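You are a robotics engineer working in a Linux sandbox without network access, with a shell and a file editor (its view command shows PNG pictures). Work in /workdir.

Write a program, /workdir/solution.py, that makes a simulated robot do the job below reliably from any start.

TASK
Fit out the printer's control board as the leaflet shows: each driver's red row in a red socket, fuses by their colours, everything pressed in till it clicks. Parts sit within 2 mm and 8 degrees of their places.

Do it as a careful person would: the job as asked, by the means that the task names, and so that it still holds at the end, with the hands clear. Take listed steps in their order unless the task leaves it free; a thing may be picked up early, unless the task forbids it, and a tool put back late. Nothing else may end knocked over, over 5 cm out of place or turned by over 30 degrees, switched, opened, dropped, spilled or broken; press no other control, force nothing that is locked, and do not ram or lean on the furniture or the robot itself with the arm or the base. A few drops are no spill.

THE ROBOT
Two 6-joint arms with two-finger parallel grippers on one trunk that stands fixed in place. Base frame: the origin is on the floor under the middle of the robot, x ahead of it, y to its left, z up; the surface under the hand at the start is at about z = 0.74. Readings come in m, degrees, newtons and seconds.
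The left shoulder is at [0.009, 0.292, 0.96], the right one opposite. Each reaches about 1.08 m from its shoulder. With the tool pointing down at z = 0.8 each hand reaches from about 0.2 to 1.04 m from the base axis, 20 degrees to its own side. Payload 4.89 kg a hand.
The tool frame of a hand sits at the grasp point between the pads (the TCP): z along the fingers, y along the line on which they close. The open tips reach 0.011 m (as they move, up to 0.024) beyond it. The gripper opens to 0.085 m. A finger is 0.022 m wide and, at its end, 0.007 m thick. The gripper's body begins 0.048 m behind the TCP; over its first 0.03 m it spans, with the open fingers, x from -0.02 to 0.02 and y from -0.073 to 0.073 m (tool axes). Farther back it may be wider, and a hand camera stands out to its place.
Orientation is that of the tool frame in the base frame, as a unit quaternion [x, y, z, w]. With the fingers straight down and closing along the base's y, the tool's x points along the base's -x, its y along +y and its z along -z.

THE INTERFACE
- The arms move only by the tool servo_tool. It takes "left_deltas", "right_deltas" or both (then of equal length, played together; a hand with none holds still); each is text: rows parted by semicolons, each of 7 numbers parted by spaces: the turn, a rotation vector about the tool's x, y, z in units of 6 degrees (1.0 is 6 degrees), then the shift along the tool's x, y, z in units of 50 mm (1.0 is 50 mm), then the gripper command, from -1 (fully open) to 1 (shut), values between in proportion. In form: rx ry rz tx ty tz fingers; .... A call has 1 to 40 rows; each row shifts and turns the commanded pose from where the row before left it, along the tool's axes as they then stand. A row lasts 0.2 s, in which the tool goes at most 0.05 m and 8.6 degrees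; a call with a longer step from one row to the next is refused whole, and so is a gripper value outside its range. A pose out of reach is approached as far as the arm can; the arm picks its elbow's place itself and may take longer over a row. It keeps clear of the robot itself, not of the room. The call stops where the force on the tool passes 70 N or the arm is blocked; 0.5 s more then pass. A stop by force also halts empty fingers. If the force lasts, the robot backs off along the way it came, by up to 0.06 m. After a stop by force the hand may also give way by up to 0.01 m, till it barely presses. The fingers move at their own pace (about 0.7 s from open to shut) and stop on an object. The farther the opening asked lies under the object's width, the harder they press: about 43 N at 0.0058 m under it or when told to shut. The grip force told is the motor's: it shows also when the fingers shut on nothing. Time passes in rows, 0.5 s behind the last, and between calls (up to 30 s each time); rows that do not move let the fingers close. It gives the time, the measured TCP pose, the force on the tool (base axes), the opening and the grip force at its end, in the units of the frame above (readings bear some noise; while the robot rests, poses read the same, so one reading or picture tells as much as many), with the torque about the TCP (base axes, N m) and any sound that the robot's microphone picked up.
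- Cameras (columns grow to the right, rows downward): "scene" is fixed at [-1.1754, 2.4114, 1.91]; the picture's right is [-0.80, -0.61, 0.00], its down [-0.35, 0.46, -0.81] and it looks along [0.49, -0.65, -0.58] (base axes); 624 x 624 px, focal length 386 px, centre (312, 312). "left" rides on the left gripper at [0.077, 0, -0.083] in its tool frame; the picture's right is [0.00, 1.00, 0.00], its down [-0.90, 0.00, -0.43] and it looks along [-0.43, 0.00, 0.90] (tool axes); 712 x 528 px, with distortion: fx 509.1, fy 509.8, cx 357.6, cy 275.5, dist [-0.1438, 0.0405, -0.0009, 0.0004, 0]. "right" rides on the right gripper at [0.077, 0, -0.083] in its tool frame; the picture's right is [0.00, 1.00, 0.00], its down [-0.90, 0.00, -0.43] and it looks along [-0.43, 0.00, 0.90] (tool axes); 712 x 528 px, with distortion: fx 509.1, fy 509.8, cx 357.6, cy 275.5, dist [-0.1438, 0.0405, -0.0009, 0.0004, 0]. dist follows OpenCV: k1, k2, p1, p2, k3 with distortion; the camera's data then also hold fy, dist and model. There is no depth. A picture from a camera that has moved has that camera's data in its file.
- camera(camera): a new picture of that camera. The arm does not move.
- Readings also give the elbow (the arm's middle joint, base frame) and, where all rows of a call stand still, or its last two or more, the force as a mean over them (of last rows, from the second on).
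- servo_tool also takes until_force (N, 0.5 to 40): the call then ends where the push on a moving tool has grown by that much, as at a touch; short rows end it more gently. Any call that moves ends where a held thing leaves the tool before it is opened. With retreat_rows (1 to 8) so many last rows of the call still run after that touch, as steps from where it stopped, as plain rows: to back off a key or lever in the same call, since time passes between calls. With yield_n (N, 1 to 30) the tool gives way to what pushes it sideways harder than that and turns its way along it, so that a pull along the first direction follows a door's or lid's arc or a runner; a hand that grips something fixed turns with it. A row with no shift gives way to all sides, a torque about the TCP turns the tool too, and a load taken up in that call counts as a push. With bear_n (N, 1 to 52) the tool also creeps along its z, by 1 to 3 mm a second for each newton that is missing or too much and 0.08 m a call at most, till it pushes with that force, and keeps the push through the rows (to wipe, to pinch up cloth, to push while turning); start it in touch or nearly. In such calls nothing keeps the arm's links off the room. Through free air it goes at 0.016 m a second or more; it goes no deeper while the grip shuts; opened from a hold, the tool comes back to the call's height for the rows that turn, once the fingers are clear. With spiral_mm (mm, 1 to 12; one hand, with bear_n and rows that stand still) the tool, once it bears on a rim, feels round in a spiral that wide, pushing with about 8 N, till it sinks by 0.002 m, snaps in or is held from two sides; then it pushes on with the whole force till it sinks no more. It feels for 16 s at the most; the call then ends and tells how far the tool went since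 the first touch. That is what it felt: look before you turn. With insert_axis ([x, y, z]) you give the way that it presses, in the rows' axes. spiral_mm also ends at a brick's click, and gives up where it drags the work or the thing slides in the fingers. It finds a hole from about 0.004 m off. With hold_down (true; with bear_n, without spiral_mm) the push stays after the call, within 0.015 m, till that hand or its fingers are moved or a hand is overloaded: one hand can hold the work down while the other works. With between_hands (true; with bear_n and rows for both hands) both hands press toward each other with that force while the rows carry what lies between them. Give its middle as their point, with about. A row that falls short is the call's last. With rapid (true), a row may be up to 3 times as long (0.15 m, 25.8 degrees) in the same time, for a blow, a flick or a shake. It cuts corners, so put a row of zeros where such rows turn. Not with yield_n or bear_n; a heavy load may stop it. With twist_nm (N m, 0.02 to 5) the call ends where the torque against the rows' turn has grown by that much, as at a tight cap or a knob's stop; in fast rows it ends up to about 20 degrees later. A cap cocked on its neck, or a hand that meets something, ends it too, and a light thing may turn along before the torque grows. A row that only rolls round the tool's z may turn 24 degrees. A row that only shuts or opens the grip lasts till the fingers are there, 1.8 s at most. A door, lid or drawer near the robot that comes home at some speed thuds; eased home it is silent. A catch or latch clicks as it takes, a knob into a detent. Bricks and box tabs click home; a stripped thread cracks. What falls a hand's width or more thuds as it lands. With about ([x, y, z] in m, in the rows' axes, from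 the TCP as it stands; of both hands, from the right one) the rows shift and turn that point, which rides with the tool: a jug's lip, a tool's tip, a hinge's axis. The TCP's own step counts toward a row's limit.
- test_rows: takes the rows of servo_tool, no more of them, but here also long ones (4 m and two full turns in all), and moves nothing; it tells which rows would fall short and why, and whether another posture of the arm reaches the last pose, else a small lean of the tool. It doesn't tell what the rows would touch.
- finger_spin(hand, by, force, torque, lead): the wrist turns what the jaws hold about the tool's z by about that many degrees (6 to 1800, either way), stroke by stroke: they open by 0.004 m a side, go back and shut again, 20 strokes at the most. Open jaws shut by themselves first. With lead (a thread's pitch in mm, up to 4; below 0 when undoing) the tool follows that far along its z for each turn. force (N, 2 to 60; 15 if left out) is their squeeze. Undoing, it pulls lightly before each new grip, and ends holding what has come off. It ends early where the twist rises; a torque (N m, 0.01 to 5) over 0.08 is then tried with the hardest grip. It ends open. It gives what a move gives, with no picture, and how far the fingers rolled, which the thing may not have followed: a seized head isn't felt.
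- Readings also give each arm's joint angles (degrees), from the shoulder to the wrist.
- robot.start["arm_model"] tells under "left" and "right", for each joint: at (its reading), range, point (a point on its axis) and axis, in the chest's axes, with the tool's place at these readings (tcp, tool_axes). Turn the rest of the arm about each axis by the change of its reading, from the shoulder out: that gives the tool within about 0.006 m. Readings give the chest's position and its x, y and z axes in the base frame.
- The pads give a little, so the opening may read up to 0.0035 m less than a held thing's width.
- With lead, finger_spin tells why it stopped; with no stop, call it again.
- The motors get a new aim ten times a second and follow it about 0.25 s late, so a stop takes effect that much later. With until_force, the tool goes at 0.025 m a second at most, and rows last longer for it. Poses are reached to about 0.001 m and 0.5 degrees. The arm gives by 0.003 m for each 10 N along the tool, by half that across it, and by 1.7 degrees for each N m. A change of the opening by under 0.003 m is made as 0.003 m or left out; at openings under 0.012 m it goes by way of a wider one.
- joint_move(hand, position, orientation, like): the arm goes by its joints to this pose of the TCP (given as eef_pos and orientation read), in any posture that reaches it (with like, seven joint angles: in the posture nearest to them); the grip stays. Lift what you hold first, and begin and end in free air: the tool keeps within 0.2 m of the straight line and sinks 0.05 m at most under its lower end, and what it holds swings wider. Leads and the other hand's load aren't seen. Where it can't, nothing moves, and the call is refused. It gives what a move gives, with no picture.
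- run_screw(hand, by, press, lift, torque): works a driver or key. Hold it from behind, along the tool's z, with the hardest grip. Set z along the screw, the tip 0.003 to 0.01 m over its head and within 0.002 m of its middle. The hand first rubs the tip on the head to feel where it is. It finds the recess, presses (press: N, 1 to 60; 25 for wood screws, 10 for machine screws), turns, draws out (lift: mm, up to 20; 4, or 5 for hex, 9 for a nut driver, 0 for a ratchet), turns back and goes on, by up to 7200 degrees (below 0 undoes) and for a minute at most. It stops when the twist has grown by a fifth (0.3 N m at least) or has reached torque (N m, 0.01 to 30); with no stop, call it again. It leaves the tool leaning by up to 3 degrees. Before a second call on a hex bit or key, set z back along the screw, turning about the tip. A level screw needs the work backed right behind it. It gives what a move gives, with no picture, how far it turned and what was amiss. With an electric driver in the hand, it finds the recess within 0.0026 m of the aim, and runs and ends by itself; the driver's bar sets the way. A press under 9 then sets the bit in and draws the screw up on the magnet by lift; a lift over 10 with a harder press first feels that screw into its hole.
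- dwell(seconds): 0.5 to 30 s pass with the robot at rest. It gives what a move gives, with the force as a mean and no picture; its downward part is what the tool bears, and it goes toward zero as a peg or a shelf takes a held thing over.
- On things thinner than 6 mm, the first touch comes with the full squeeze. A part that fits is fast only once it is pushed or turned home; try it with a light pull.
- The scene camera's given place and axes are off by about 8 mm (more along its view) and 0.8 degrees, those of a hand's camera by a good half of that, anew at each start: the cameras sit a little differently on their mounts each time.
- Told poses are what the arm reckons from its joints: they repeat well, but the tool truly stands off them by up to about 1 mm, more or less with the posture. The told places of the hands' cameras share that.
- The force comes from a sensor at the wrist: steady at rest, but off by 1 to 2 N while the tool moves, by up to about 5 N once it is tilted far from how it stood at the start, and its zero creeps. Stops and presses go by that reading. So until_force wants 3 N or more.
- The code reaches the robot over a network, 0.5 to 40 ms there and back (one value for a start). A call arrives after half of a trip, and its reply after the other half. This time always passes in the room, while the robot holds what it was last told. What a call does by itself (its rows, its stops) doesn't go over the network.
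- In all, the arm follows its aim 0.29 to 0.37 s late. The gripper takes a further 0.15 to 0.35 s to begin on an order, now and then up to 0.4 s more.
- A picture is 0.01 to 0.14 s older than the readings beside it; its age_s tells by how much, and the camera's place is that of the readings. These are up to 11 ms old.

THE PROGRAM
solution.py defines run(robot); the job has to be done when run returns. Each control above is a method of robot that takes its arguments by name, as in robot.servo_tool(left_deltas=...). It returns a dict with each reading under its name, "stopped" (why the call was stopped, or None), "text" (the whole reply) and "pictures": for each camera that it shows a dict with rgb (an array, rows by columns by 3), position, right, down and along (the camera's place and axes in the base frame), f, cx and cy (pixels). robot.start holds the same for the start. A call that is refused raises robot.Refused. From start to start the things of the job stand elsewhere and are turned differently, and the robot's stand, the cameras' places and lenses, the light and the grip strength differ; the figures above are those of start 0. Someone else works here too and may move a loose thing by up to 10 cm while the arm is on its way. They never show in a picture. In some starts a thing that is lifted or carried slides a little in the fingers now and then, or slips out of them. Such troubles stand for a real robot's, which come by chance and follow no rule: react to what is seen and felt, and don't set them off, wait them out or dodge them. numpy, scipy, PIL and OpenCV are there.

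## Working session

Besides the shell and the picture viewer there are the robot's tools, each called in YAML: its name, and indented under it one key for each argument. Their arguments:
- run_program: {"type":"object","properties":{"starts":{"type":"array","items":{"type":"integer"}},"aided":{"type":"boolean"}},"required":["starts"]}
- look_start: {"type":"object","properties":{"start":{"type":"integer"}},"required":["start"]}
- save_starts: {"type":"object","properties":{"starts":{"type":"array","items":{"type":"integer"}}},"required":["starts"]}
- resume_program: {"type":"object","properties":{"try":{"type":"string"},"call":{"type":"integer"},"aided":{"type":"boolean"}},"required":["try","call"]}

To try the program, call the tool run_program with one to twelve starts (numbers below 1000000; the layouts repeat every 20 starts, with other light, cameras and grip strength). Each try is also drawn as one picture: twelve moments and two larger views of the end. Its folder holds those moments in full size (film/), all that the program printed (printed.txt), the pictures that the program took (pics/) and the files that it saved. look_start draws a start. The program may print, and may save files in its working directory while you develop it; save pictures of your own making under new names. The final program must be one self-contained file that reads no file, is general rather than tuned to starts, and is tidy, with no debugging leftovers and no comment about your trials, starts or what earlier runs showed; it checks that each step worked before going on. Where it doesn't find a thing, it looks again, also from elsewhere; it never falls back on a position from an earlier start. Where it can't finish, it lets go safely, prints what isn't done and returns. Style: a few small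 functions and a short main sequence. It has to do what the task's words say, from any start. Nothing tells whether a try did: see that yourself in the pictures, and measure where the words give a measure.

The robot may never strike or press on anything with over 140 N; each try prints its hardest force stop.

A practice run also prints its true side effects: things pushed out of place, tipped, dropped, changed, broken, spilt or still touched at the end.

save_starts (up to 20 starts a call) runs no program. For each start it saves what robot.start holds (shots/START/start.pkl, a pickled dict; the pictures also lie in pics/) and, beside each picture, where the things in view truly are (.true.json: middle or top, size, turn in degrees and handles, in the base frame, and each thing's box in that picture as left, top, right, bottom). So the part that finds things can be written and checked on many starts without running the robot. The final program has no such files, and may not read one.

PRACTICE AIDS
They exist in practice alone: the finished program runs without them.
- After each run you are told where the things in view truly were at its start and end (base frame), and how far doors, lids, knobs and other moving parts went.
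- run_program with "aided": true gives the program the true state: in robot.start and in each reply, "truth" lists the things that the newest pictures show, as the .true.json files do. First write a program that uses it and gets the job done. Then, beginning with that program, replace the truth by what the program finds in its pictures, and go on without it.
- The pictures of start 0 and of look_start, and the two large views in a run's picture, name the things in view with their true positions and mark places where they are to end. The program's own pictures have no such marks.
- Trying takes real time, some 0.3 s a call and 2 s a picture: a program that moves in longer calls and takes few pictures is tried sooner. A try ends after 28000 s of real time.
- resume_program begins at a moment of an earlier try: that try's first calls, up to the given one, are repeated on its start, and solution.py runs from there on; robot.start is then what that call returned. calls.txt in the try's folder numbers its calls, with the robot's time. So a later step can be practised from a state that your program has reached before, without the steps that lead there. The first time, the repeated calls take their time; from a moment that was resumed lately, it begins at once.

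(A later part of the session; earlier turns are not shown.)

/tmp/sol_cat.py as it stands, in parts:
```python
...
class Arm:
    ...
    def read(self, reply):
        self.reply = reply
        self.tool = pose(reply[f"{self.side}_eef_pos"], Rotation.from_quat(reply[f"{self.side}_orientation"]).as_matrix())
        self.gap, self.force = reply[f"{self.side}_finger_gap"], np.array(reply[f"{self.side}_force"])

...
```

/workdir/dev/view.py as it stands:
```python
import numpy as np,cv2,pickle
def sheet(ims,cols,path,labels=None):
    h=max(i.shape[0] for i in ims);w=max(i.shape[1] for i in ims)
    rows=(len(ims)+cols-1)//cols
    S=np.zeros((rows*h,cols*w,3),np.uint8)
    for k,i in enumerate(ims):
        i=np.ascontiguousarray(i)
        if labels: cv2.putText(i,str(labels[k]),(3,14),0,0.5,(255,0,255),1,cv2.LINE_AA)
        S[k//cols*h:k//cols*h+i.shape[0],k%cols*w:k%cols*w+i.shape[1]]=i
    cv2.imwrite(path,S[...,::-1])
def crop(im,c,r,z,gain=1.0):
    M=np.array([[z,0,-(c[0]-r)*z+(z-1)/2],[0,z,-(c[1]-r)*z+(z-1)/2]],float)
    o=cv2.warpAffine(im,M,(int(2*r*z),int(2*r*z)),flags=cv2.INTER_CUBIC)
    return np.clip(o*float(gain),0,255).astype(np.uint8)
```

```bash
cd /workdir; head -14 runs/006_start18/printed.txt; cat > /tmp/t.py <<'E'
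exec(open('/workdir/dev/lib.py').read())
log=pickle.load(open('runs/006_start18/log.pkl','rb'))
sheet([cv2.resize(p['rgb'],None,fx=0.36,fy=0.36,interpolation=cv2.INTER_AREA) for t,p,_,_ in log],6,'v/a.png',[f'{i} {l[0]}' for i,l in enumerate(log)])
E
python3 /tmp/t.py
```

```text
0.10006018999999998 0.09999131000000004 [[ 0.   -0.9  -0.43  0.08]
 [ 1.    0.   -0.    0.  ]
 [ 0.   -0.43  0.9  -0.08]
 [ 0.    0.    0.    1.  ]]
move [-0.2  -0.01  0.4 ] [ 0.   -0.11  0.11] [0.2 0.2 0. ] 0.0851 None
wait [-0.2   0.09  0.3 ] [ 0.   -0.11  0.11] [0.4 0.2 0.1] 0.0851 None
move [-0.41 -0.09 -0.7 ] [-0.01  0.19 -0.24] [ 0.1  1.3 -0.4] 0.0851 None
wait [-0.41 -0.09 -0.7 ] [-0.01  0.19 -0.24] [ 0.1  1.4 -0.7] 0.0851 None
move [-0.42  0.79 -0.5 ] [-0.02 -0.13  0.28] [ 1.  -1.4  0.5] 0.0851 None
wait [-0.42  0.79 -0.5 ] [-0.02 -0.13  0.28] [ 0.9 -1.2  0.6] 0.0851 None
move [ 0.43 -0.38  0.33] [ 0.05  0.22 -0.21] [ 0.3  0.6 -0.4] 0.0851 None
wait [ 0.43 -0.28  0.53] [ 0.06  0.11 -0.21] [0.3 0.6 0. ] 0.0851 None
move [-0.96 -0.01  0.22] [-0.09  0.15  0.13] [0.7 0.4 0.7] 0.0851 None
wait [-0.86 -0.01 -0.08] [-0.25  0.17 -0.07] [0.3 0.6 0.6] 0.0851 None
```

View /workdir/v/a.png

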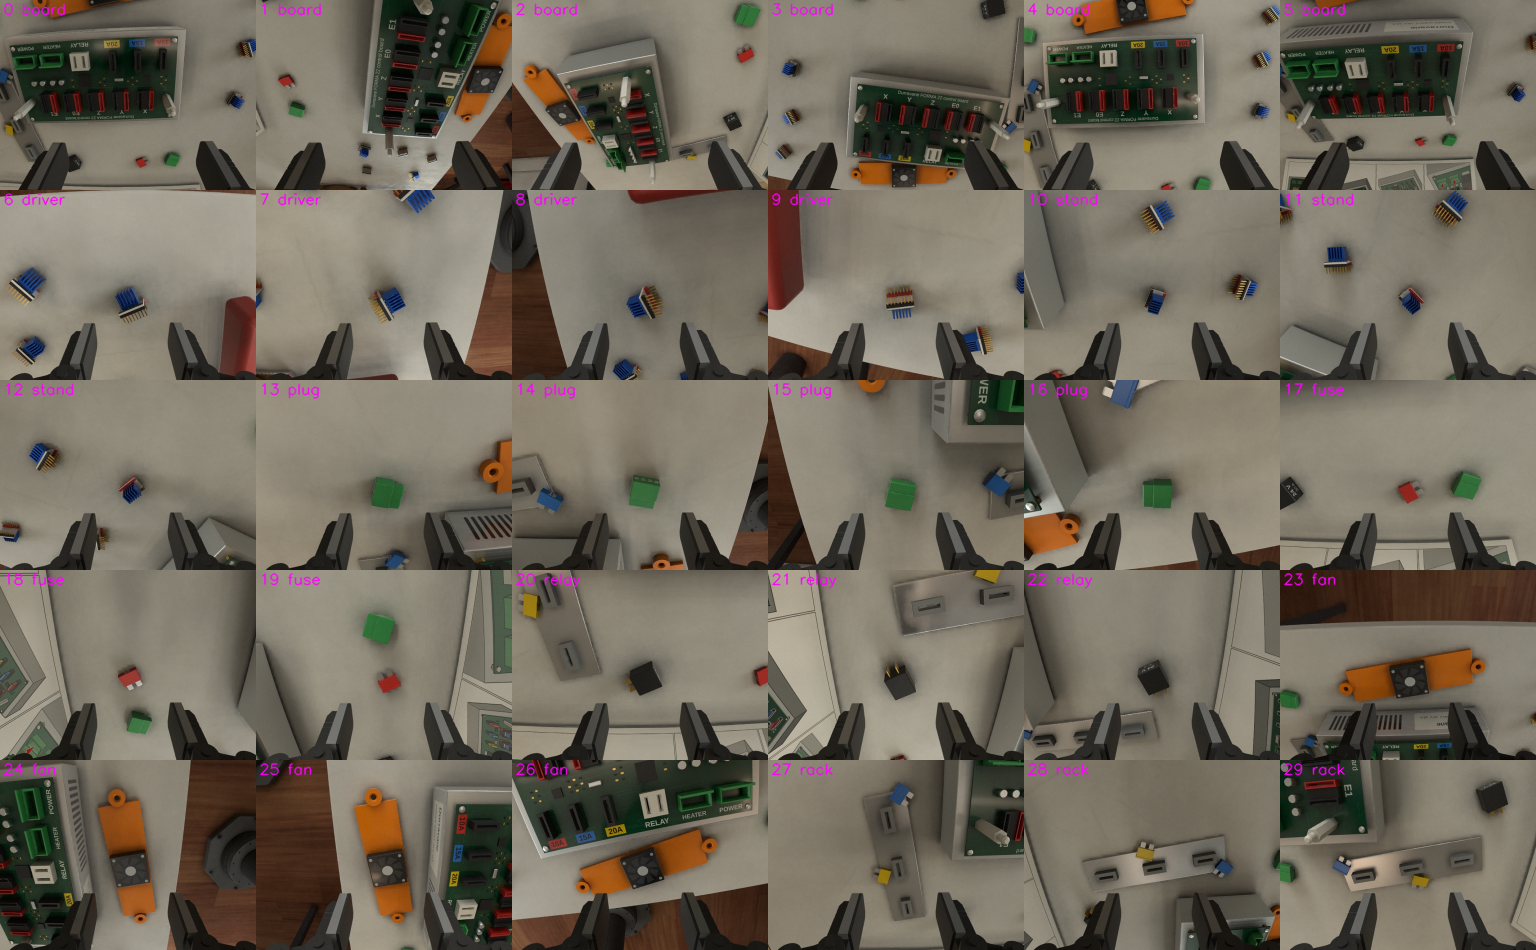

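```bash
cd /workdir; ls; ls src dev v runs; cat dev/mk.sh dev/lib.py
```

```text
dev
pics
runs
shots
solution.py
src
start0
v
dev:
ba.py
ba2.py
base.py
cal18.pkl
e1.py
lib.py
m1.py
mk.sh
view.py

runs:
002_start0
003_start0
004_start18
005_start5
006_start18

src:
00_head.py
10_geom.py
20_models.py
30_vision.py
40_arm.py

v:
003.png
006.png
a.png
b.png
s0.png
s10.png
s15.png
s5.png
#!/bin/bash
# usage: mk.sh experiment.py  -> solution.py = library + experiment
cd /workdir; cat $(ls src/[0-8]*.py) "$@" > solution.py
import glob,sys,pickle,time
sys.path.insert(0,'/workdir/dev')
_src=''.join(open(f).read() for f in sorted(glob.glob('/workdir/src/[0-9]*.py')))
open('/tmp/sol_cat.py','w').write(_src)
exec(compile(_src,'/tmp/sol_cat.py','exec'))
from view import sheet,crop
np.set_printoptions(precision=3,suppress=True,linewidth=170)
CAM=pose([0.077,0,-0.083],axes(np.array([-0.43,0,0.9028]),Y))
def mkview(p,mount,gap=0.085,tool=None):
    told=pose(p['position'],axes(p['along'],np.array(p['right'])))
    v=View(p,mount,told@inverse(CAM) if tool is None else tool,gap);v.raw=p['rgb'];return v
def overlay(v,items,z=2,c=None,r=None,gain=None,found=False):
    im=np.clip(v.rgb*(gain or 170),0,255).astype(np.uint8)
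    if c is None: o=np.zeros(2);im=cv2.resize(im,None,fx=z,fy=z,interpolation=cv2.INTER_CUBIC)
    else: o=np.array(c)-r;im=crop(im,c,r,z)
    for sh,T in items:
        if sh is v.fingers:
            px=v.project(apply(T,sh.edges(0.001)[0]))
        else:
            P,N,F,C=find_edges(v,sh,T,2,());px=v.project(apply(T,P)) if not found else F
        for u in (px-o)*z+(z-1)/2:
            if 0<=u[0]<im.shape[1]-1 and 0<=u[1]<im.shape[0]-1: im[int(round(u[1])),int(round(u[0]))]=(255,0,255) if sh is v.fingers else (255,255,0)
    return im
PAL=np.array([(200,200,200),(0,0,0),(255,0,0),(255,140,0),(255,255,0),(0,200,0),(0,80,255)],np.uint8)
```

```bash
cd /workdir; cat src/00_head.py src/10_geom.py src/20_models.py
```

```text
"""Fit out the printer's control board: drivers, fuses, relay, terminal plugs, fan mount.

One arm does the work. Its camera is calibrated on the board, and every thing is found by fitting a
box model to pictures. Lying parts are fetched to a free spot near the table's edge, where the hand
has room to tilt and take them from their top end. Poses are 4x4 matrices, in metres, in the base frame.
"""
from dataclasses import dataclass, field
from functools import cached_property
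from itertools import product

import cv2
import numpy as np
from scipy.optimize import least_squares
from scipy.spatial import ConvexHull
from scipy.spatial.transform import Rotation

MM = 0.001
X, Y, Z = np.eye(3)
TABLE_Z = 0.74


class Trouble(Exception):
    """A step that did not work out."""


# ---------------------------------------------------------------- geometry

def unit(v):
    return np.asarray(v, float) / np.linalg.norm(v, axis=-1, keepdims=True)


def turn(axis, degrees):
    return Rotation.from_rotvec(unit(axis) * np.radians(degrees)).as_matrix()


def heading(degrees):
    return np.array([np.cos(np.radians(degrees)), np.sin(np.radians(degrees)), 0.0])


def bearing(v):
    return np.degrees(np.arctan2(v[1], v[0]))


def angle(a, b):
    return np.degrees(np.arccos(np.clip(unit(a) @ unit(b), -1, 1)))


def axes(z, x):
    """The rotation with this z axis whose x axis is nearest to x."""
    z = unit(z)
    x = unit(x - z * (x @ z))
    return np.c_[x, np.cross(z, x), z]


def pose(position=(0, 0, 0), rotation=np.eye(3)):
    T = np.eye(4)
    T[:3, :3], T[:3, 3] = rotation, position
    return T


def inverse(T):
    return pose(-T[:3, :3].T @ T[:3, 3], T[:3, :3].T)


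def apply(T, points):
    return points @ T[:3, :3].T + T[:3, 3]


def shifted(T, shift):
    return pose(T[:3, 3] + shift, T[:3, :3])


def nudged(T, step, pivot):
    """T turned by the rotation vector step[:3] about the pivot and shifted by step[3:]."""
    R = Rotation.from_rotvec(step[:3]).as_matrix()
    return pose(pivot + step[3:] - R @ pivot, R) @ T


def distance(A, B):
    return np.linalg.norm(A[:3, 3] - B[:3, 3])


class Shape:
    """Boxes (material, x range, y range, z range in mm) in a thing's own frame."""

    def __init__(self, boxes):
        self.boxes = list(boxes)
        self.material = np.array([list(MATERIALS).index(b[0]) for b in self.boxes])
        ranges = np.sort([b[1:] for b in self.boxes], axis=2) * MM
        self.low, self.high = ranges[..., 0], ranges[..., 1]
        self.corners = np.array([c for r in ranges for c in product(*r)])
        self.middle = (self.low.min(0) + self.high.max(0)) / 2
        self.radius = np.linalg.norm(self.corners - self.middle, axis=1).max()

    def cast(self, T, origin, rays):
        """Distance, material (0 for a miss) and face axis of each ray's first hit on the shape at T."""
        start = apply(inverse(T), origin)
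        slope = (1 / (rays @ T[:3, :3] + 1e-12)).T.astype(np.float32)[:, None]
        a = (self.low - start).T.astype(np.float32)[..., None] * slope
        b = (self.high - start).T.astype(np.float32)[..., None] * slope
        entries = np.minimum(a, b)
        near, far = entries.max(0), np.maximum(a, b).min(0)
        near[(near > far) | (far < 0)] = np.inf
        box, ray = near.argmin(0), np.arange(len(rays))
        depth = near[box, ray]
        return depth, np.where(np.isfinite(depth), self.material[box], 0), entries[:, box, ray].argmax(0)

    def edges(self, spacing):
        """Points along all box edges, with their directions."""
        points, directions = [], []
        for low, high in zip(self.low, self.high):
            for axis in range(3):
                count = int((high[axis] - low[axis]) / spacing)
                steps = [(l, h) for l, h in zip(low, high)]
                steps[axis] = np.linspace(low[axis], high[axis], count + 2)[1:-1]
                points += product(*steps)
                directions += [np.eye(3)[axis]] * 4 * count
        return np.array(points), np.array(directions)

    @cached_property
    def outline(self):
        return self.edges(np.clip(self.radius / 25, 0.7 * MM, 2 * MM))

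    def clearance(self, T, points):
        """Each point's distance from the shape at T, negative inside it."""
        local = apply(inverse(T), points)[:, None]
        beyond = np.maximum(self.low - local, local - self.high)
        return (np.linalg.norm(np.maximum(beyond, 0), axis=2) + np.minimum(beyond.max(2), 0)).min(1)


def span(middle, size):
    return middle - size / 2, middle + size / 2


# ---------------------------------------------------------------- the things

# Colour relative to the table top, and the tints that a material's pixels show.
TINTS = ("pale", "dark", "red", "orange", "yellow", "green", "blue")
MATERIALS = {
    "table": ((1.0, 1.0, 1.0), {"pale": 1}),
    "steel": ((1.0, 1.0, 1.0), {"pale": 1}),
    "white": ((1.2, 1.2, 1.2), {"pale": 1}),
    "grey": ((0.6, 0.6, 0.6), {"pale": 1, "dark": 0.3}),
    "black": ((0.25, 0.25, 0.25), {"dark": 1}),
    "red": ((1.0, 0.2, 0.2), {"red": 1}),
    "orange": ((1.2, 0.65, 0.15), {"orange": 1}),
    "yellow": ((1.2, 1.05, 0.2), {"yellow": 1}),
    "gold": ((1.0, 0.8, 0.35), {"yellow": 1, "orange": 1, "pale": 0.5, "dark": 0.1}),
    "green": ((0.3, 0.8, 0.35), {"green": 1}),
    "pcb": ((0.2, 0.35, 0.25), {"green": 1, "dark": 0.5, "pale": 0.2}),
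    "blue": ((0.25, 0.55, 1.1), {"blue": 1}),
    "navy": ((0.15, 0.3, 0.75), {"blue": 1, "dark": 0.1}),
}
ODDS = np.array([[shown.get(tint, 0.04) for tint in TINTS] for _, shown in MATERIALS.values()])
EVIDENCE = np.log(ODDS / ODDS[0])

# The board's frame: the middle of its top face, x along the row of drivers, y towards that row.
BOARD_HEIGHT = 53.7 * MM
DRIVER_X = (-56, -28, 0, 28, 56)
FUSE_X = {"red": -74, "blue": -48, "yellow": -22}
PLUG_X = (42, 72)
BOARD = Shape(
    [("steel", span(0, 200), span(0, 110), (-53.7, -5)),
     ("pcb", span(0, 180), span(0, 96), (-1.6, 0)),
     ("white", span(12, 18.2), span(-27, 18.2), (0, 8))]
    + [box for x in DRIVER_X for box in (("red", span(x - 6.35, 4.8), span(20, 23.2), (0, 8.5)),
                                         ("black", (x - 3.95, x + 8.75), span(20, 23.2), (0, 8.5)))]
    + [box for colour, x in FUSE_X.items() for box in (("black", span(x, 6.4), span(-25, 22), (0, 9)),
                                                       (colour, span(x, 16), span(-42.25, 7.6), (-1, 0.02)))]
    + [box for x in PLUG_X for box in (("green", span(x, 23.8), span(-30.5, 11.8), (0, 9)),
                                       ("green", span(x, 23.8), (-26, -24.6), (9, 15)))]
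    + [box for x in (-80, 80) for box in (("steel", span(x, 8), span(20, 8), (0, 33)),
                                          ("steel", span(x, 4.5), span(20, 4.5), (33, 39)))])


def fingertip(gap):
    """How far the fingertips reach beyond the TCP: they swing on links as the jaws close."""
    return np.sqrt(0.05715 ** 2 - (gap / 2 - 0.0051) ** 2) - 0.0325


def finger_boxes(gap):
    half, tip = gap / 2 / MM, fingertip(gap) / MM
    return [("black", span(0, width), (side * (half + inner), side * (half + outer)), (tip - back, tip - front))
            for side in (-1, 1)
            for width, inner, outer, front, back in ((22, 0, 7.5, 0, 20), (22, 0, 13, 20, 38),
                                                     (27, 0, 27, 36, 50), (39, 0, 36, 50, 75))]
```

```bash
cd /workdir; cat src/30_vision.py src/40_arm.py; cat dev/e1.py
```

```text
# ---------------------------------------------------------------- pictures

class View:
    """A hand camera's picture. The correction of the camera's mount is shared with its arm."""

    def __init__(self, picture, mount, tool, gap):
        self.mount, self.tool, self.fingers = mount, tool, Shape(finger_boxes(gap))
        self.told = pose(picture["position"], axes(picture["along"], np.array(picture["right"])))
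        self.lens = np.array([[picture["f"], 0, picture["cx"]], [0, picture["fy"], picture["cy"]], [0, 0, 1]])
        self.dist = np.array(picture["dist"], float)
        rgb = cv2.GaussianBlur(picture["rgb"].astype(np.float32), (0, 0), 0.7)
        self.rgb = rgb / table_colour(rgb)
        self.tint = tints(self.rgb)

    def camera(self):
        return self.told @ nudged(np.eye(4), self.mount, np.zeros(3))

    def project(self, points, camera=None):
        local = apply(inverse(self.camera() if camera is None else camera), points)
        a, b = np.moveaxis(np.clip(local[..., :2] / np.maximum(local[..., 2:], 1e-3), -1.5, 1.5), -1, 0)
        k1, k2, p1, p2, k3 = self.dist
        r = a * a + b * b
        scale = 1 + r * (k1 + r * (k2 + r * k3))
        bent = np.stack([a * scale + 2 * p1 * a * b + p2 * (r + 2 * a * a),
                         b * scale + 2 * p2 * a * b + p1 * (r + 2 * b * b)], -1)
        return bent * self.lens.diagonal()[:2] + self.lens[:2, 2]

    def rays(self, pixels):
        flat = cv2.undistortPoints(np.reshape(pixels, (-1, 1, 2)).astype(float), self.lens, self.dist)[:, 0]
        return unit(np.c_[flat, np.ones(len(flat))] @ self.camera()[:3, :3].T)

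    def on_level(self, pixels, z):
        origin, rays = self.camera()[:3, 3], self.rays(pixels)
        return origin + rays * (z - origin[2]) / np.minimum(rays[:, 2:], -0.05)

    def inside(self, pixels, margin=0):
        return ((pixels >= margin) & (pixels <= np.array(self.tint.shape[::-1]) - 1 - margin)).all(-1)

    def depth_of(self, blockers, rays):
        """How far the rays get before they meet the fingers or one of the (shape, pose) blockers."""
        origin = self.camera()[:3, 3]
        return np.min([shape.cast(T, origin, rays)[0] for shape, T in [(self.fingers, self.tool), *blockers]], 0)


def table_colour(rgb):
    """The commonest colour among the picture's brighter, greyish pixels."""
    pixels = rgb[::4, ::4].reshape(-1, 3) + 1
    pixels = pixels[pixels.min(1) > 0.7 * pixels.max(1)]
    pixels = pixels[pixels.mean(1) > 0.55 * np.percentile(pixels.mean(1), 85)]
    return np.median(pixels, 0)


def tints(rgb):
    """Each pixel's index into TINTS."""
    hue, saturation, value = cv2.split(cv2.cvtColor(rgb, cv2.COLOR_RGB2HSV))
    coloured = (saturation > 0.3) & (saturation * value > 0.09)
    by_hue = np.array([2, 3, 4, 5, 6, 2])[np.digitize(hue, [15, 38, 75, 180, 290])]
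    return np.where(coloured, by_hue, value < 0.42).astype(np.uint8)


def sample(image, pixels, method=cv2.INTER_LINEAR):
    pixels = pixels.astype(np.float32)
    return cv2.remap(image, pixels[..., 0], pixels[..., 1], method, borderMode=cv2.BORDER_REPLICATE)


def find_edges(view, shape, T, reach, blockers=()):
    """For the shape's visible edge points: the points, picture normals, best pixels nearby, contrasts."""
    origin = view.camera()[:3, 3]
    own, directions = shape.outline
    points = apply(T, own)
    pixels = view.project(points)
    along = view.project(points + 0.1 * MM * directions @ T[:3, :3].T) - pixels
    normals = unit(along[:, ::-1] * (1, -1) + 1e-9)
    ranges = np.linalg.norm(points - origin, axis=1)
    keep = view.inside(pixels, reach + 2) & (shape.cast(T, origin, unit(points - origin))[0] > ranges - 0.2 * MM)
    if not keep.any():
        return np.zeros((0, 3)), np.zeros((0, 2)), np.zeros((0, 2)), np.zeros(0)
    own, pixels, normals, ranges = own[keep], pixels[keep], normals[keep], ranges[keep]
    (_, behind, face), (_, ahead, other_face) = (shape.cast(T, origin, view.rays(pixels + side * normals))
                                                 for side in (-1, 1))
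    keep = (behind != ahead) | ((face != other_face) & (behind > 0))
    for side in (-4, 4):
        keep &= view.depth_of(blockers, view.rays(pixels + side * normals)) > ranges + 8 * MM
    colours = np.array([colour for colour, _ in MATERIALS.values()])
    change = colours[ahead] - colours[behind]
    plain = np.linalg.norm(change, axis=1) < 0.1
    change = unit(np.where(plain[:, None], 1.0, change - 0.5 * change.mean(1, keepdims=True)))

    offsets = np.arange(-reach - 1, reach + 1.1, 0.5)
    profiles = sample(view.rgb, pixels[:, None] + offsets[:, None] * normals[:, None])
    slopes = np.einsum("nsc,nc->ns", profiles[:, 4:] - profiles[:, :-4], change)
    slopes = np.where(plain[:, None], 0.6 * np.abs(slopes), slopes)
    offsets, rows = offsets[2:-2], np.arange(len(own))
    best = np.clip((slopes * np.exp(-0.5 * (offsets / reach) ** 2)).argmax(1), 1, len(offsets) - 2)
    best = np.clip(best + slopes[rows[:, None], best[:, None] + (-1, 0, 1)].argmax(1) - 1, 1, len(offsets) - 2)
    before, peak, after = (slopes[rows, best + k] for k in (-1, 0, 1))
    offset = offsets[best] + 0.5 * np.clip(0.5 * (after - before) / np.maximum(2 * peak - before - after, 1e-6), -1, 1)
    contrast = np.where((peak >= before) & (peak >= after), np.maximum(peak, 0), 0)
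    return own[keep], normals[keep], (pixels + offset[:, None] * normals)[keep], contrast[keep]


def solve(views, edges, shape, T, freedom, tolerance, start=None, calibrate=False):
    """The pose near T that lays the shape's edge points on their pixels, to within tolerance pixels.

    freedom is how far it may turn about x, y, z (degrees) and shift along them (mm) from start.
    With calibrate, the camera's mount is corrected too.
    """
    start = T if start is None else start
    pivot, mount = apply(start, shape.middle), views[0].mount
    scales = np.r_[np.radians(freedom[:3]), np.multiply(freedom[3:], MM), np.repeat([np.radians(1), 5 * MM], 3)]
    weights = np.clip(np.concatenate([found[3] for found in edges]) / 0.25, 0, 1)

    def misses(values):
        step = values * scales[:len(values)]
        placed = nudged(start, step[:6], pivot)
        correction = nudged(np.eye(4), step[6:] if calibrate else mount, np.zeros(3))
        errors = np.concatenate([((view.project(apply(placed, points), view.told @ correction) - pixels) * normals).sum(1)
                                 for view, (points, normals, pixels, _) in zip(views, edges)]) / tolerance
        return np.r_[weights * np.sign(errors) * np.sqrt(np.log1p(errors ** 2)), values]

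    so_far = np.r_[Rotation.from_matrix(T[:3, :3] @ start[:3, :3].T).as_rotvec(), apply(T, shape.middle) - pivot, mount]
    count = 12 if calibrate else 6
    step = least_squares(misses, (so_far / scales)[:count], method="lm", ftol=1e-4, max_nfev=200).x * scales[:count]
    if calibrate:
        mount[:] = step[6:]
    return nudged(start, step[:6], pivot)


def fit(views, shape, T, freedom, reaches=(8, 5, 3, 2), blockers=()):
    """Move the shape from T till its edges lie on the pictures' edges, searching ever fewer pixels away."""
    start = T
    for reach in reaches:
        edges = [find_edges(view, shape, T, reach, blockers) for view in views]
        T = solve(views, edges, shape, T, freedom, reach / 4, start)
    return T


def edge_support(views, shape, T, blockers=()):
    """For each visible edge point of the shape, from 0 to 1: how clearly the pictures show it."""
    support = []
    for view in views:
        points, _, pixels, contrast = find_edges(view, shape, T, 2, blockers)
        misses = np.linalg.norm(view.project(apply(T, points)) - pixels, axis=1)
        support.append(np.clip(contrast / 0.1, 0, 1) * np.exp(-0.5 * misses ** 2))
    return np.concatenate(support)


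def pixel_grid(view, centre, radius, cell, blockers):
    """Rays through a square grid of pixels, and each material's evidence there: log odds against bare table."""
    steps = np.arange(-radius, radius + 1) * cell
    pixels = np.stack(np.meshgrid(steps, steps), -1) + centre
    rays = view.rays(pixels)
    seen = view.inside(pixels) & np.isinf(view.depth_of(blockers, rays)).reshape(pixels.shape[:2])
    shown = [sample(view.tint, pixels + cell * np.array(spot), cv2.INTER_NEAREST)
             for spot in product((-0.25, 0.25), repeat=2)]
    return rays.reshape(*seen.shape, 3), (EVIDENCE[:, shown].mean(1) * seen).astype(np.float32)


def pixels_across(view, point, size):
    return size * view.lens[0, 0] / np.linalg.norm(point - view.camera()[:3, 3])


def colour_support(views, shape, T, blockers=()):
    """The mean evidence over a square around the shape at T."""
    middle, total = apply(T, shape.middle), 0.0
    for view in views:
        cell = pixels_across(view, middle, shape.radius) / 30
        rays, evidence = pixel_grid(view, view.project(middle), 30, cell, blockers)
        material = shape.cast(T, view.camera()[:3, 3], rays.reshape(-1, 3))[1]
        total += evidence.reshape(len(evidence), -1)[material, np.arange(len(material))].mean()
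    return total / len(views)


def search(view, shape, rests, pixel, level, step, blockers=(), slack=7):
    """(score, pose) of the shape resting at that level near the pixel, for each rest and turn, best first."""
    origin, size, guesses = view.camera()[:3, 3], 16, []
    spot = view.on_level(pixel, level + apply(rests[0], shape.middle)[2])[0]
    cell = pixels_across(view, spot, shape.radius) / size
    rays, evidence = pixel_grid(view, pixel, size + slack, cell, blockers)
    rays = rays[slack:-slack, slack:-slack]
    for rest, yaw in product(rests, range(0, 360, step)):
        T = pose(level * Z, turn(Z, yaw)) @ rest
        middle = apply(T, shape.middle)
        placed = shifted(T, view.on_level(pixel, middle[2])[0] - middle)
        material = shape.cast(placed, origin, rays.reshape(-1, 3))[1].reshape(rays.shape[:2])
        scores = sum(cv2.matchTemplate(evidence[m], np.float32(material == m), cv2.TM_CCORR)
                     for m in set(shape.material))
        _, score, _, offset = cv2.minMaxLoc(scores)
        best = pixel + (np.array(offset) - slack) * cell
        guesses.append((score / material.size, shifted(T, view.on_level(best, middle[2])[0] - middle)))
    return sorted(guesses, key=lambda guess: -guess[0])


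# ---------------------------------------------------------------- the arm

class Arm:
    """One arm with its gripper and camera."""

    def __init__(self, robot, side):
        self.robot, self.side = robot, side
        self.mount = np.zeros(6)
        self.read(robot.start)
        self.opening = self.gap
        picture, model = robot.start["pictures"][side], robot.start["arm_model"][side]
        self.lens = inverse(self.tool) @ View(picture, self.mount, self.tool, self.gap).told
        points, sideways = np.array(model["point"]), np.array(model["axis"][1])
        self.base = points[0] + robot.start["chest position"]
        self.upper, self.fore = (np.linalg.norm(np.cross(points[k] - points[j], sideways)) for j, k in ((1, 3), (3, 4)))
        self.offset = (points[5] - points[0]) @ sideways
        self.hand = (model["tcp"] - points[5]) @ model["tool_axes"][2]
        self.wrist = (points[6] - points[5]) @ model["axis"][5] * -np.sign(self.offset)
        self.limits = np.array(model["range"])[[0, 1, 3, 4, 5, 6]]

    def read(self, reply):
        self.reply = reply
        self.tool = pose(reply[f"{self.side}_eef_pos"], Rotation.from_quat(reply[f"{self.side}_orientation"]).as_matrix())
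        self.gap, self.force = reply[f"{self.side}_finger_gap"], np.array(reply[f"{self.side}_force"])

    def posture(self, T):
        """Joint angles for a tool pose (elbow up), the elbow and wrist points, and the reach to spare."""
        along = T[:3, 2]
        centre = T[:3, 3] - self.hand * along - self.base
        swing = bearing(centre) - np.degrees(np.arcsin(np.clip(self.offset / np.hypot(*centre[:2]), -1, 1)))
        ahead, sideways = heading(swing), heading(swing + 90)
        link = unit(np.cross(along, sideways))
        wrist = centre - self.wrist * link - self.offset * sideways
        length = np.linalg.norm(wrist)
        cosine = (length ** 2 - self.upper ** 2 - self.fore ** 2) / (2 * self.upper * self.fore)
        elbow = np.arccos(np.clip(cosine, -1, 1))
        shoulder = (np.arctan2(wrist @ ahead, wrist[2])
                    - np.arctan2(self.fore * np.sin(elbow), self.upper + self.fore * np.cos(elbow)))
        joints = np.degrees([np.radians(swing), shoulder, elbow, shoulder + elbow + np.arctan2(link[2], link @ ahead),
                             np.arccos(along @ sideways), np.arctan2(-link @ T[:3, 1], -link @ T[:3, 0])])
        bend = self.upper * (np.sin(shoulder) * ahead + np.cos(shoulder) * Z)
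        points = self.base + [bend, wrist, wrist + self.offset * sideways, centre]
        return joints, points, self.upper + self.fore - length

    def reaches(self, T, spare=4 * MM):
        joints, _, left = self.posture(T)
        within = (joints > self.limits[:, 0] + (5, 5, -2, 5, 5, 3)) & (joints < self.limits[:, 1] - (5, 5, 15, 5, 5, 3))
        return left > spare and within.all() and 22 < joints[4] < 158

    def between(self, A, B, step, degrees=7.5):
        """Poses after A up to B on a straight line, rolling the way that the last joint can."""
        rolls = [self.posture(T)[0][5] for T in (A, B)]
        swivel = np.degrees(Rotation.from_matrix(A[:3, :3].T @ B[:3, :3]).magnitude())
        count = int(max(distance(A, B) / step, swivel / degrees, abs(rolls[1] - rolls[0]) / (2.5 * degrees))) + 1
        while True:
            poses = []
            for t in np.arange(1, count + 1) / count:
                along = unit((1 - t) * A[:3, 2] + t * B[:3, 2])
                T = pose((1 - t) * A[:3, 3] + t * B[:3, 3], axes(along, np.cross(along, [0.3, 0.5, 0.8])))
                roll = self.posture(T)[0][5] - (1 - t) * rolls[0] - t * rolls[1]
                poses.append(T @ pose(rotation=turn(Z, roll)))
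            steps = Rotation.from_matrix([P[:3, :3].T @ Q[:3, :3] for P, Q in zip([A] + poses, poses)])
            if np.degrees(steps.magnitude()).max() < 8.3:
                return poses
            count = int(count * 1.15) + 1

    def play(self, poses, **options):
        """Lead the tool through closely spaced poses."""
        for first in range(0, len(poses), 40):
            chunk, rows = poses[first:first + 40], []
            for before, after in zip([self.tool if first == 0 else poses[first - 1]] + chunk, chunk):
                step = inverse(before) @ after
                rows.append([*Rotation.from_matrix(step[:3, :3]).as_rotvec(degrees=True) / 6, *step[:3, 3] / 0.05,
                             np.clip(1 - self.opening / 0.0425, -1, 1)])
            text = "; ".join(" ".join(f"{value:.5f}" for value in row) for row in rows)
            self.read(self.robot.servo_tool(**{f"{self.side}_deltas": text}, **options))
            if self.reply["stopped"]:
                break

    def move(self, *targets, step=0.035, **options):
        poses = [self.tool]
        for target in targets:
            poses += self.between(poses[-1], target, step)
        self.play(poses[1:], **options)

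    def wait(self, seconds=0.5):
        self.read(self.robot.dwell(seconds=seconds))

    def look(self):
        picture = self.robot.camera(camera=self.side)["pictures"][self.side]
        return View(picture, self.mount, self.tool, self.gap)


import pickle
np.set_printoptions(precision=2,suppress=True,linewidth=150)
def run(robot):
    L=Arm(robot,'left');R=Arm(robot,'right');log=[]
    print(R.wrist,L.wrist,R.lens)
    def shot(tag):
        R.wait(); p=robot.camera(camera='right')['pictures']['right']; log.append((tag,p,R.tool,R.gap));pickle.dump(log,open('log.pkl','wb'))
    def err(T,tag=''):
        print(tag,(R.tool-T)[:3,3]*1e3,Rotation.from_matrix(R.tool[:3,:3]@T[:3,:3].T).as_rotvec(degrees=True),R.force,R.gap,R.reply['stopped'])
    L.move(shifted(L.tool,[-0.1,0.3,0.05]))
    D=axes(-Z,-X)
    c=np.array([0.79,-0.27,0.79])
    for yaw,tilt in ((0,0),(100,15),(-100,15),(-170,-10),(0,-20),(0,15)):
        Q=turn(Z,yaw)@turn(Y,-tilt)@D
        C=Q@R.lens[:3,:3]
        T=pose(c-0.22*C[:,2]-Q@R.lens[:3,3],Q)
        R.move(T);err(T,'move');R.wait();err(T,'wait');shot('board')
    for k in range(3):
        T=pose([0.70+0.02*k,-0.2+0.05*k,0.9],turn(Z,30*k)@D)
        R.move(T);err(T,'move');R.play([R.tool]);err(T,'zero');R.play([R.tool]);err(T,'zero')
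        for i in range(3): R.move(T);err(T,'again')
    for t,p,yaws in [('driver',[0.678,-0.016,0.747],(0,90,-90,-160)),('stand',[0.805,-0.113,0.751],(0,-60,-150)),('plug',[0.689,-0.461,0.746],(0,90,-90,170)),('fuse',[0.929,-0.248,0.742],(0,90,-90)),('relay',[0.93,-0.377,0.748],(0,90,-90)),('fan',[0.657,-0.301,0.747],(0,90,-90,170)),('rack',[0.848,-0.455,0.745],(0,90,-90))]:
        for i,yaw in enumerate(yaws):
            Q=turn(Z,yaw)@D;h=0.045 if t not in('fan','rack') else 0.11
            if t in('stand','fuse','relay'):h=0.075
            T=pose(np.array(p)+[0,0,h]-Q@[0.01-(0.045-h)*-0.45,0,0],Q)
            R.opening=0.05
            up=lambda T:pose([T[0,3],T[1,3],0.89],T[:3,:3])
            R.move(up(R.tool),up(T),T);shot(t)
    T=pose([0.70,-0.20,0.80],D)
    R.move(up(R.tool),up(T),T)
    for g in (0.0,0.012,0.025,0.04,0.06):
        R.opening=g;R.move(pose([0.70,-0.20,0.772],D));R.wait(1.0);f0=R.force
        R.move(pose([0.70,-0.20,0.745],D),step=0.0006,until_force=4);R.wait()
        print('touch',g,R.gap,R.tool[2,3]-0.74,R.force-f0,R.reply['stopped'])
        R.move(pose([0.70,-0.20,0.772],D))
    print(R.reply['text'])
```

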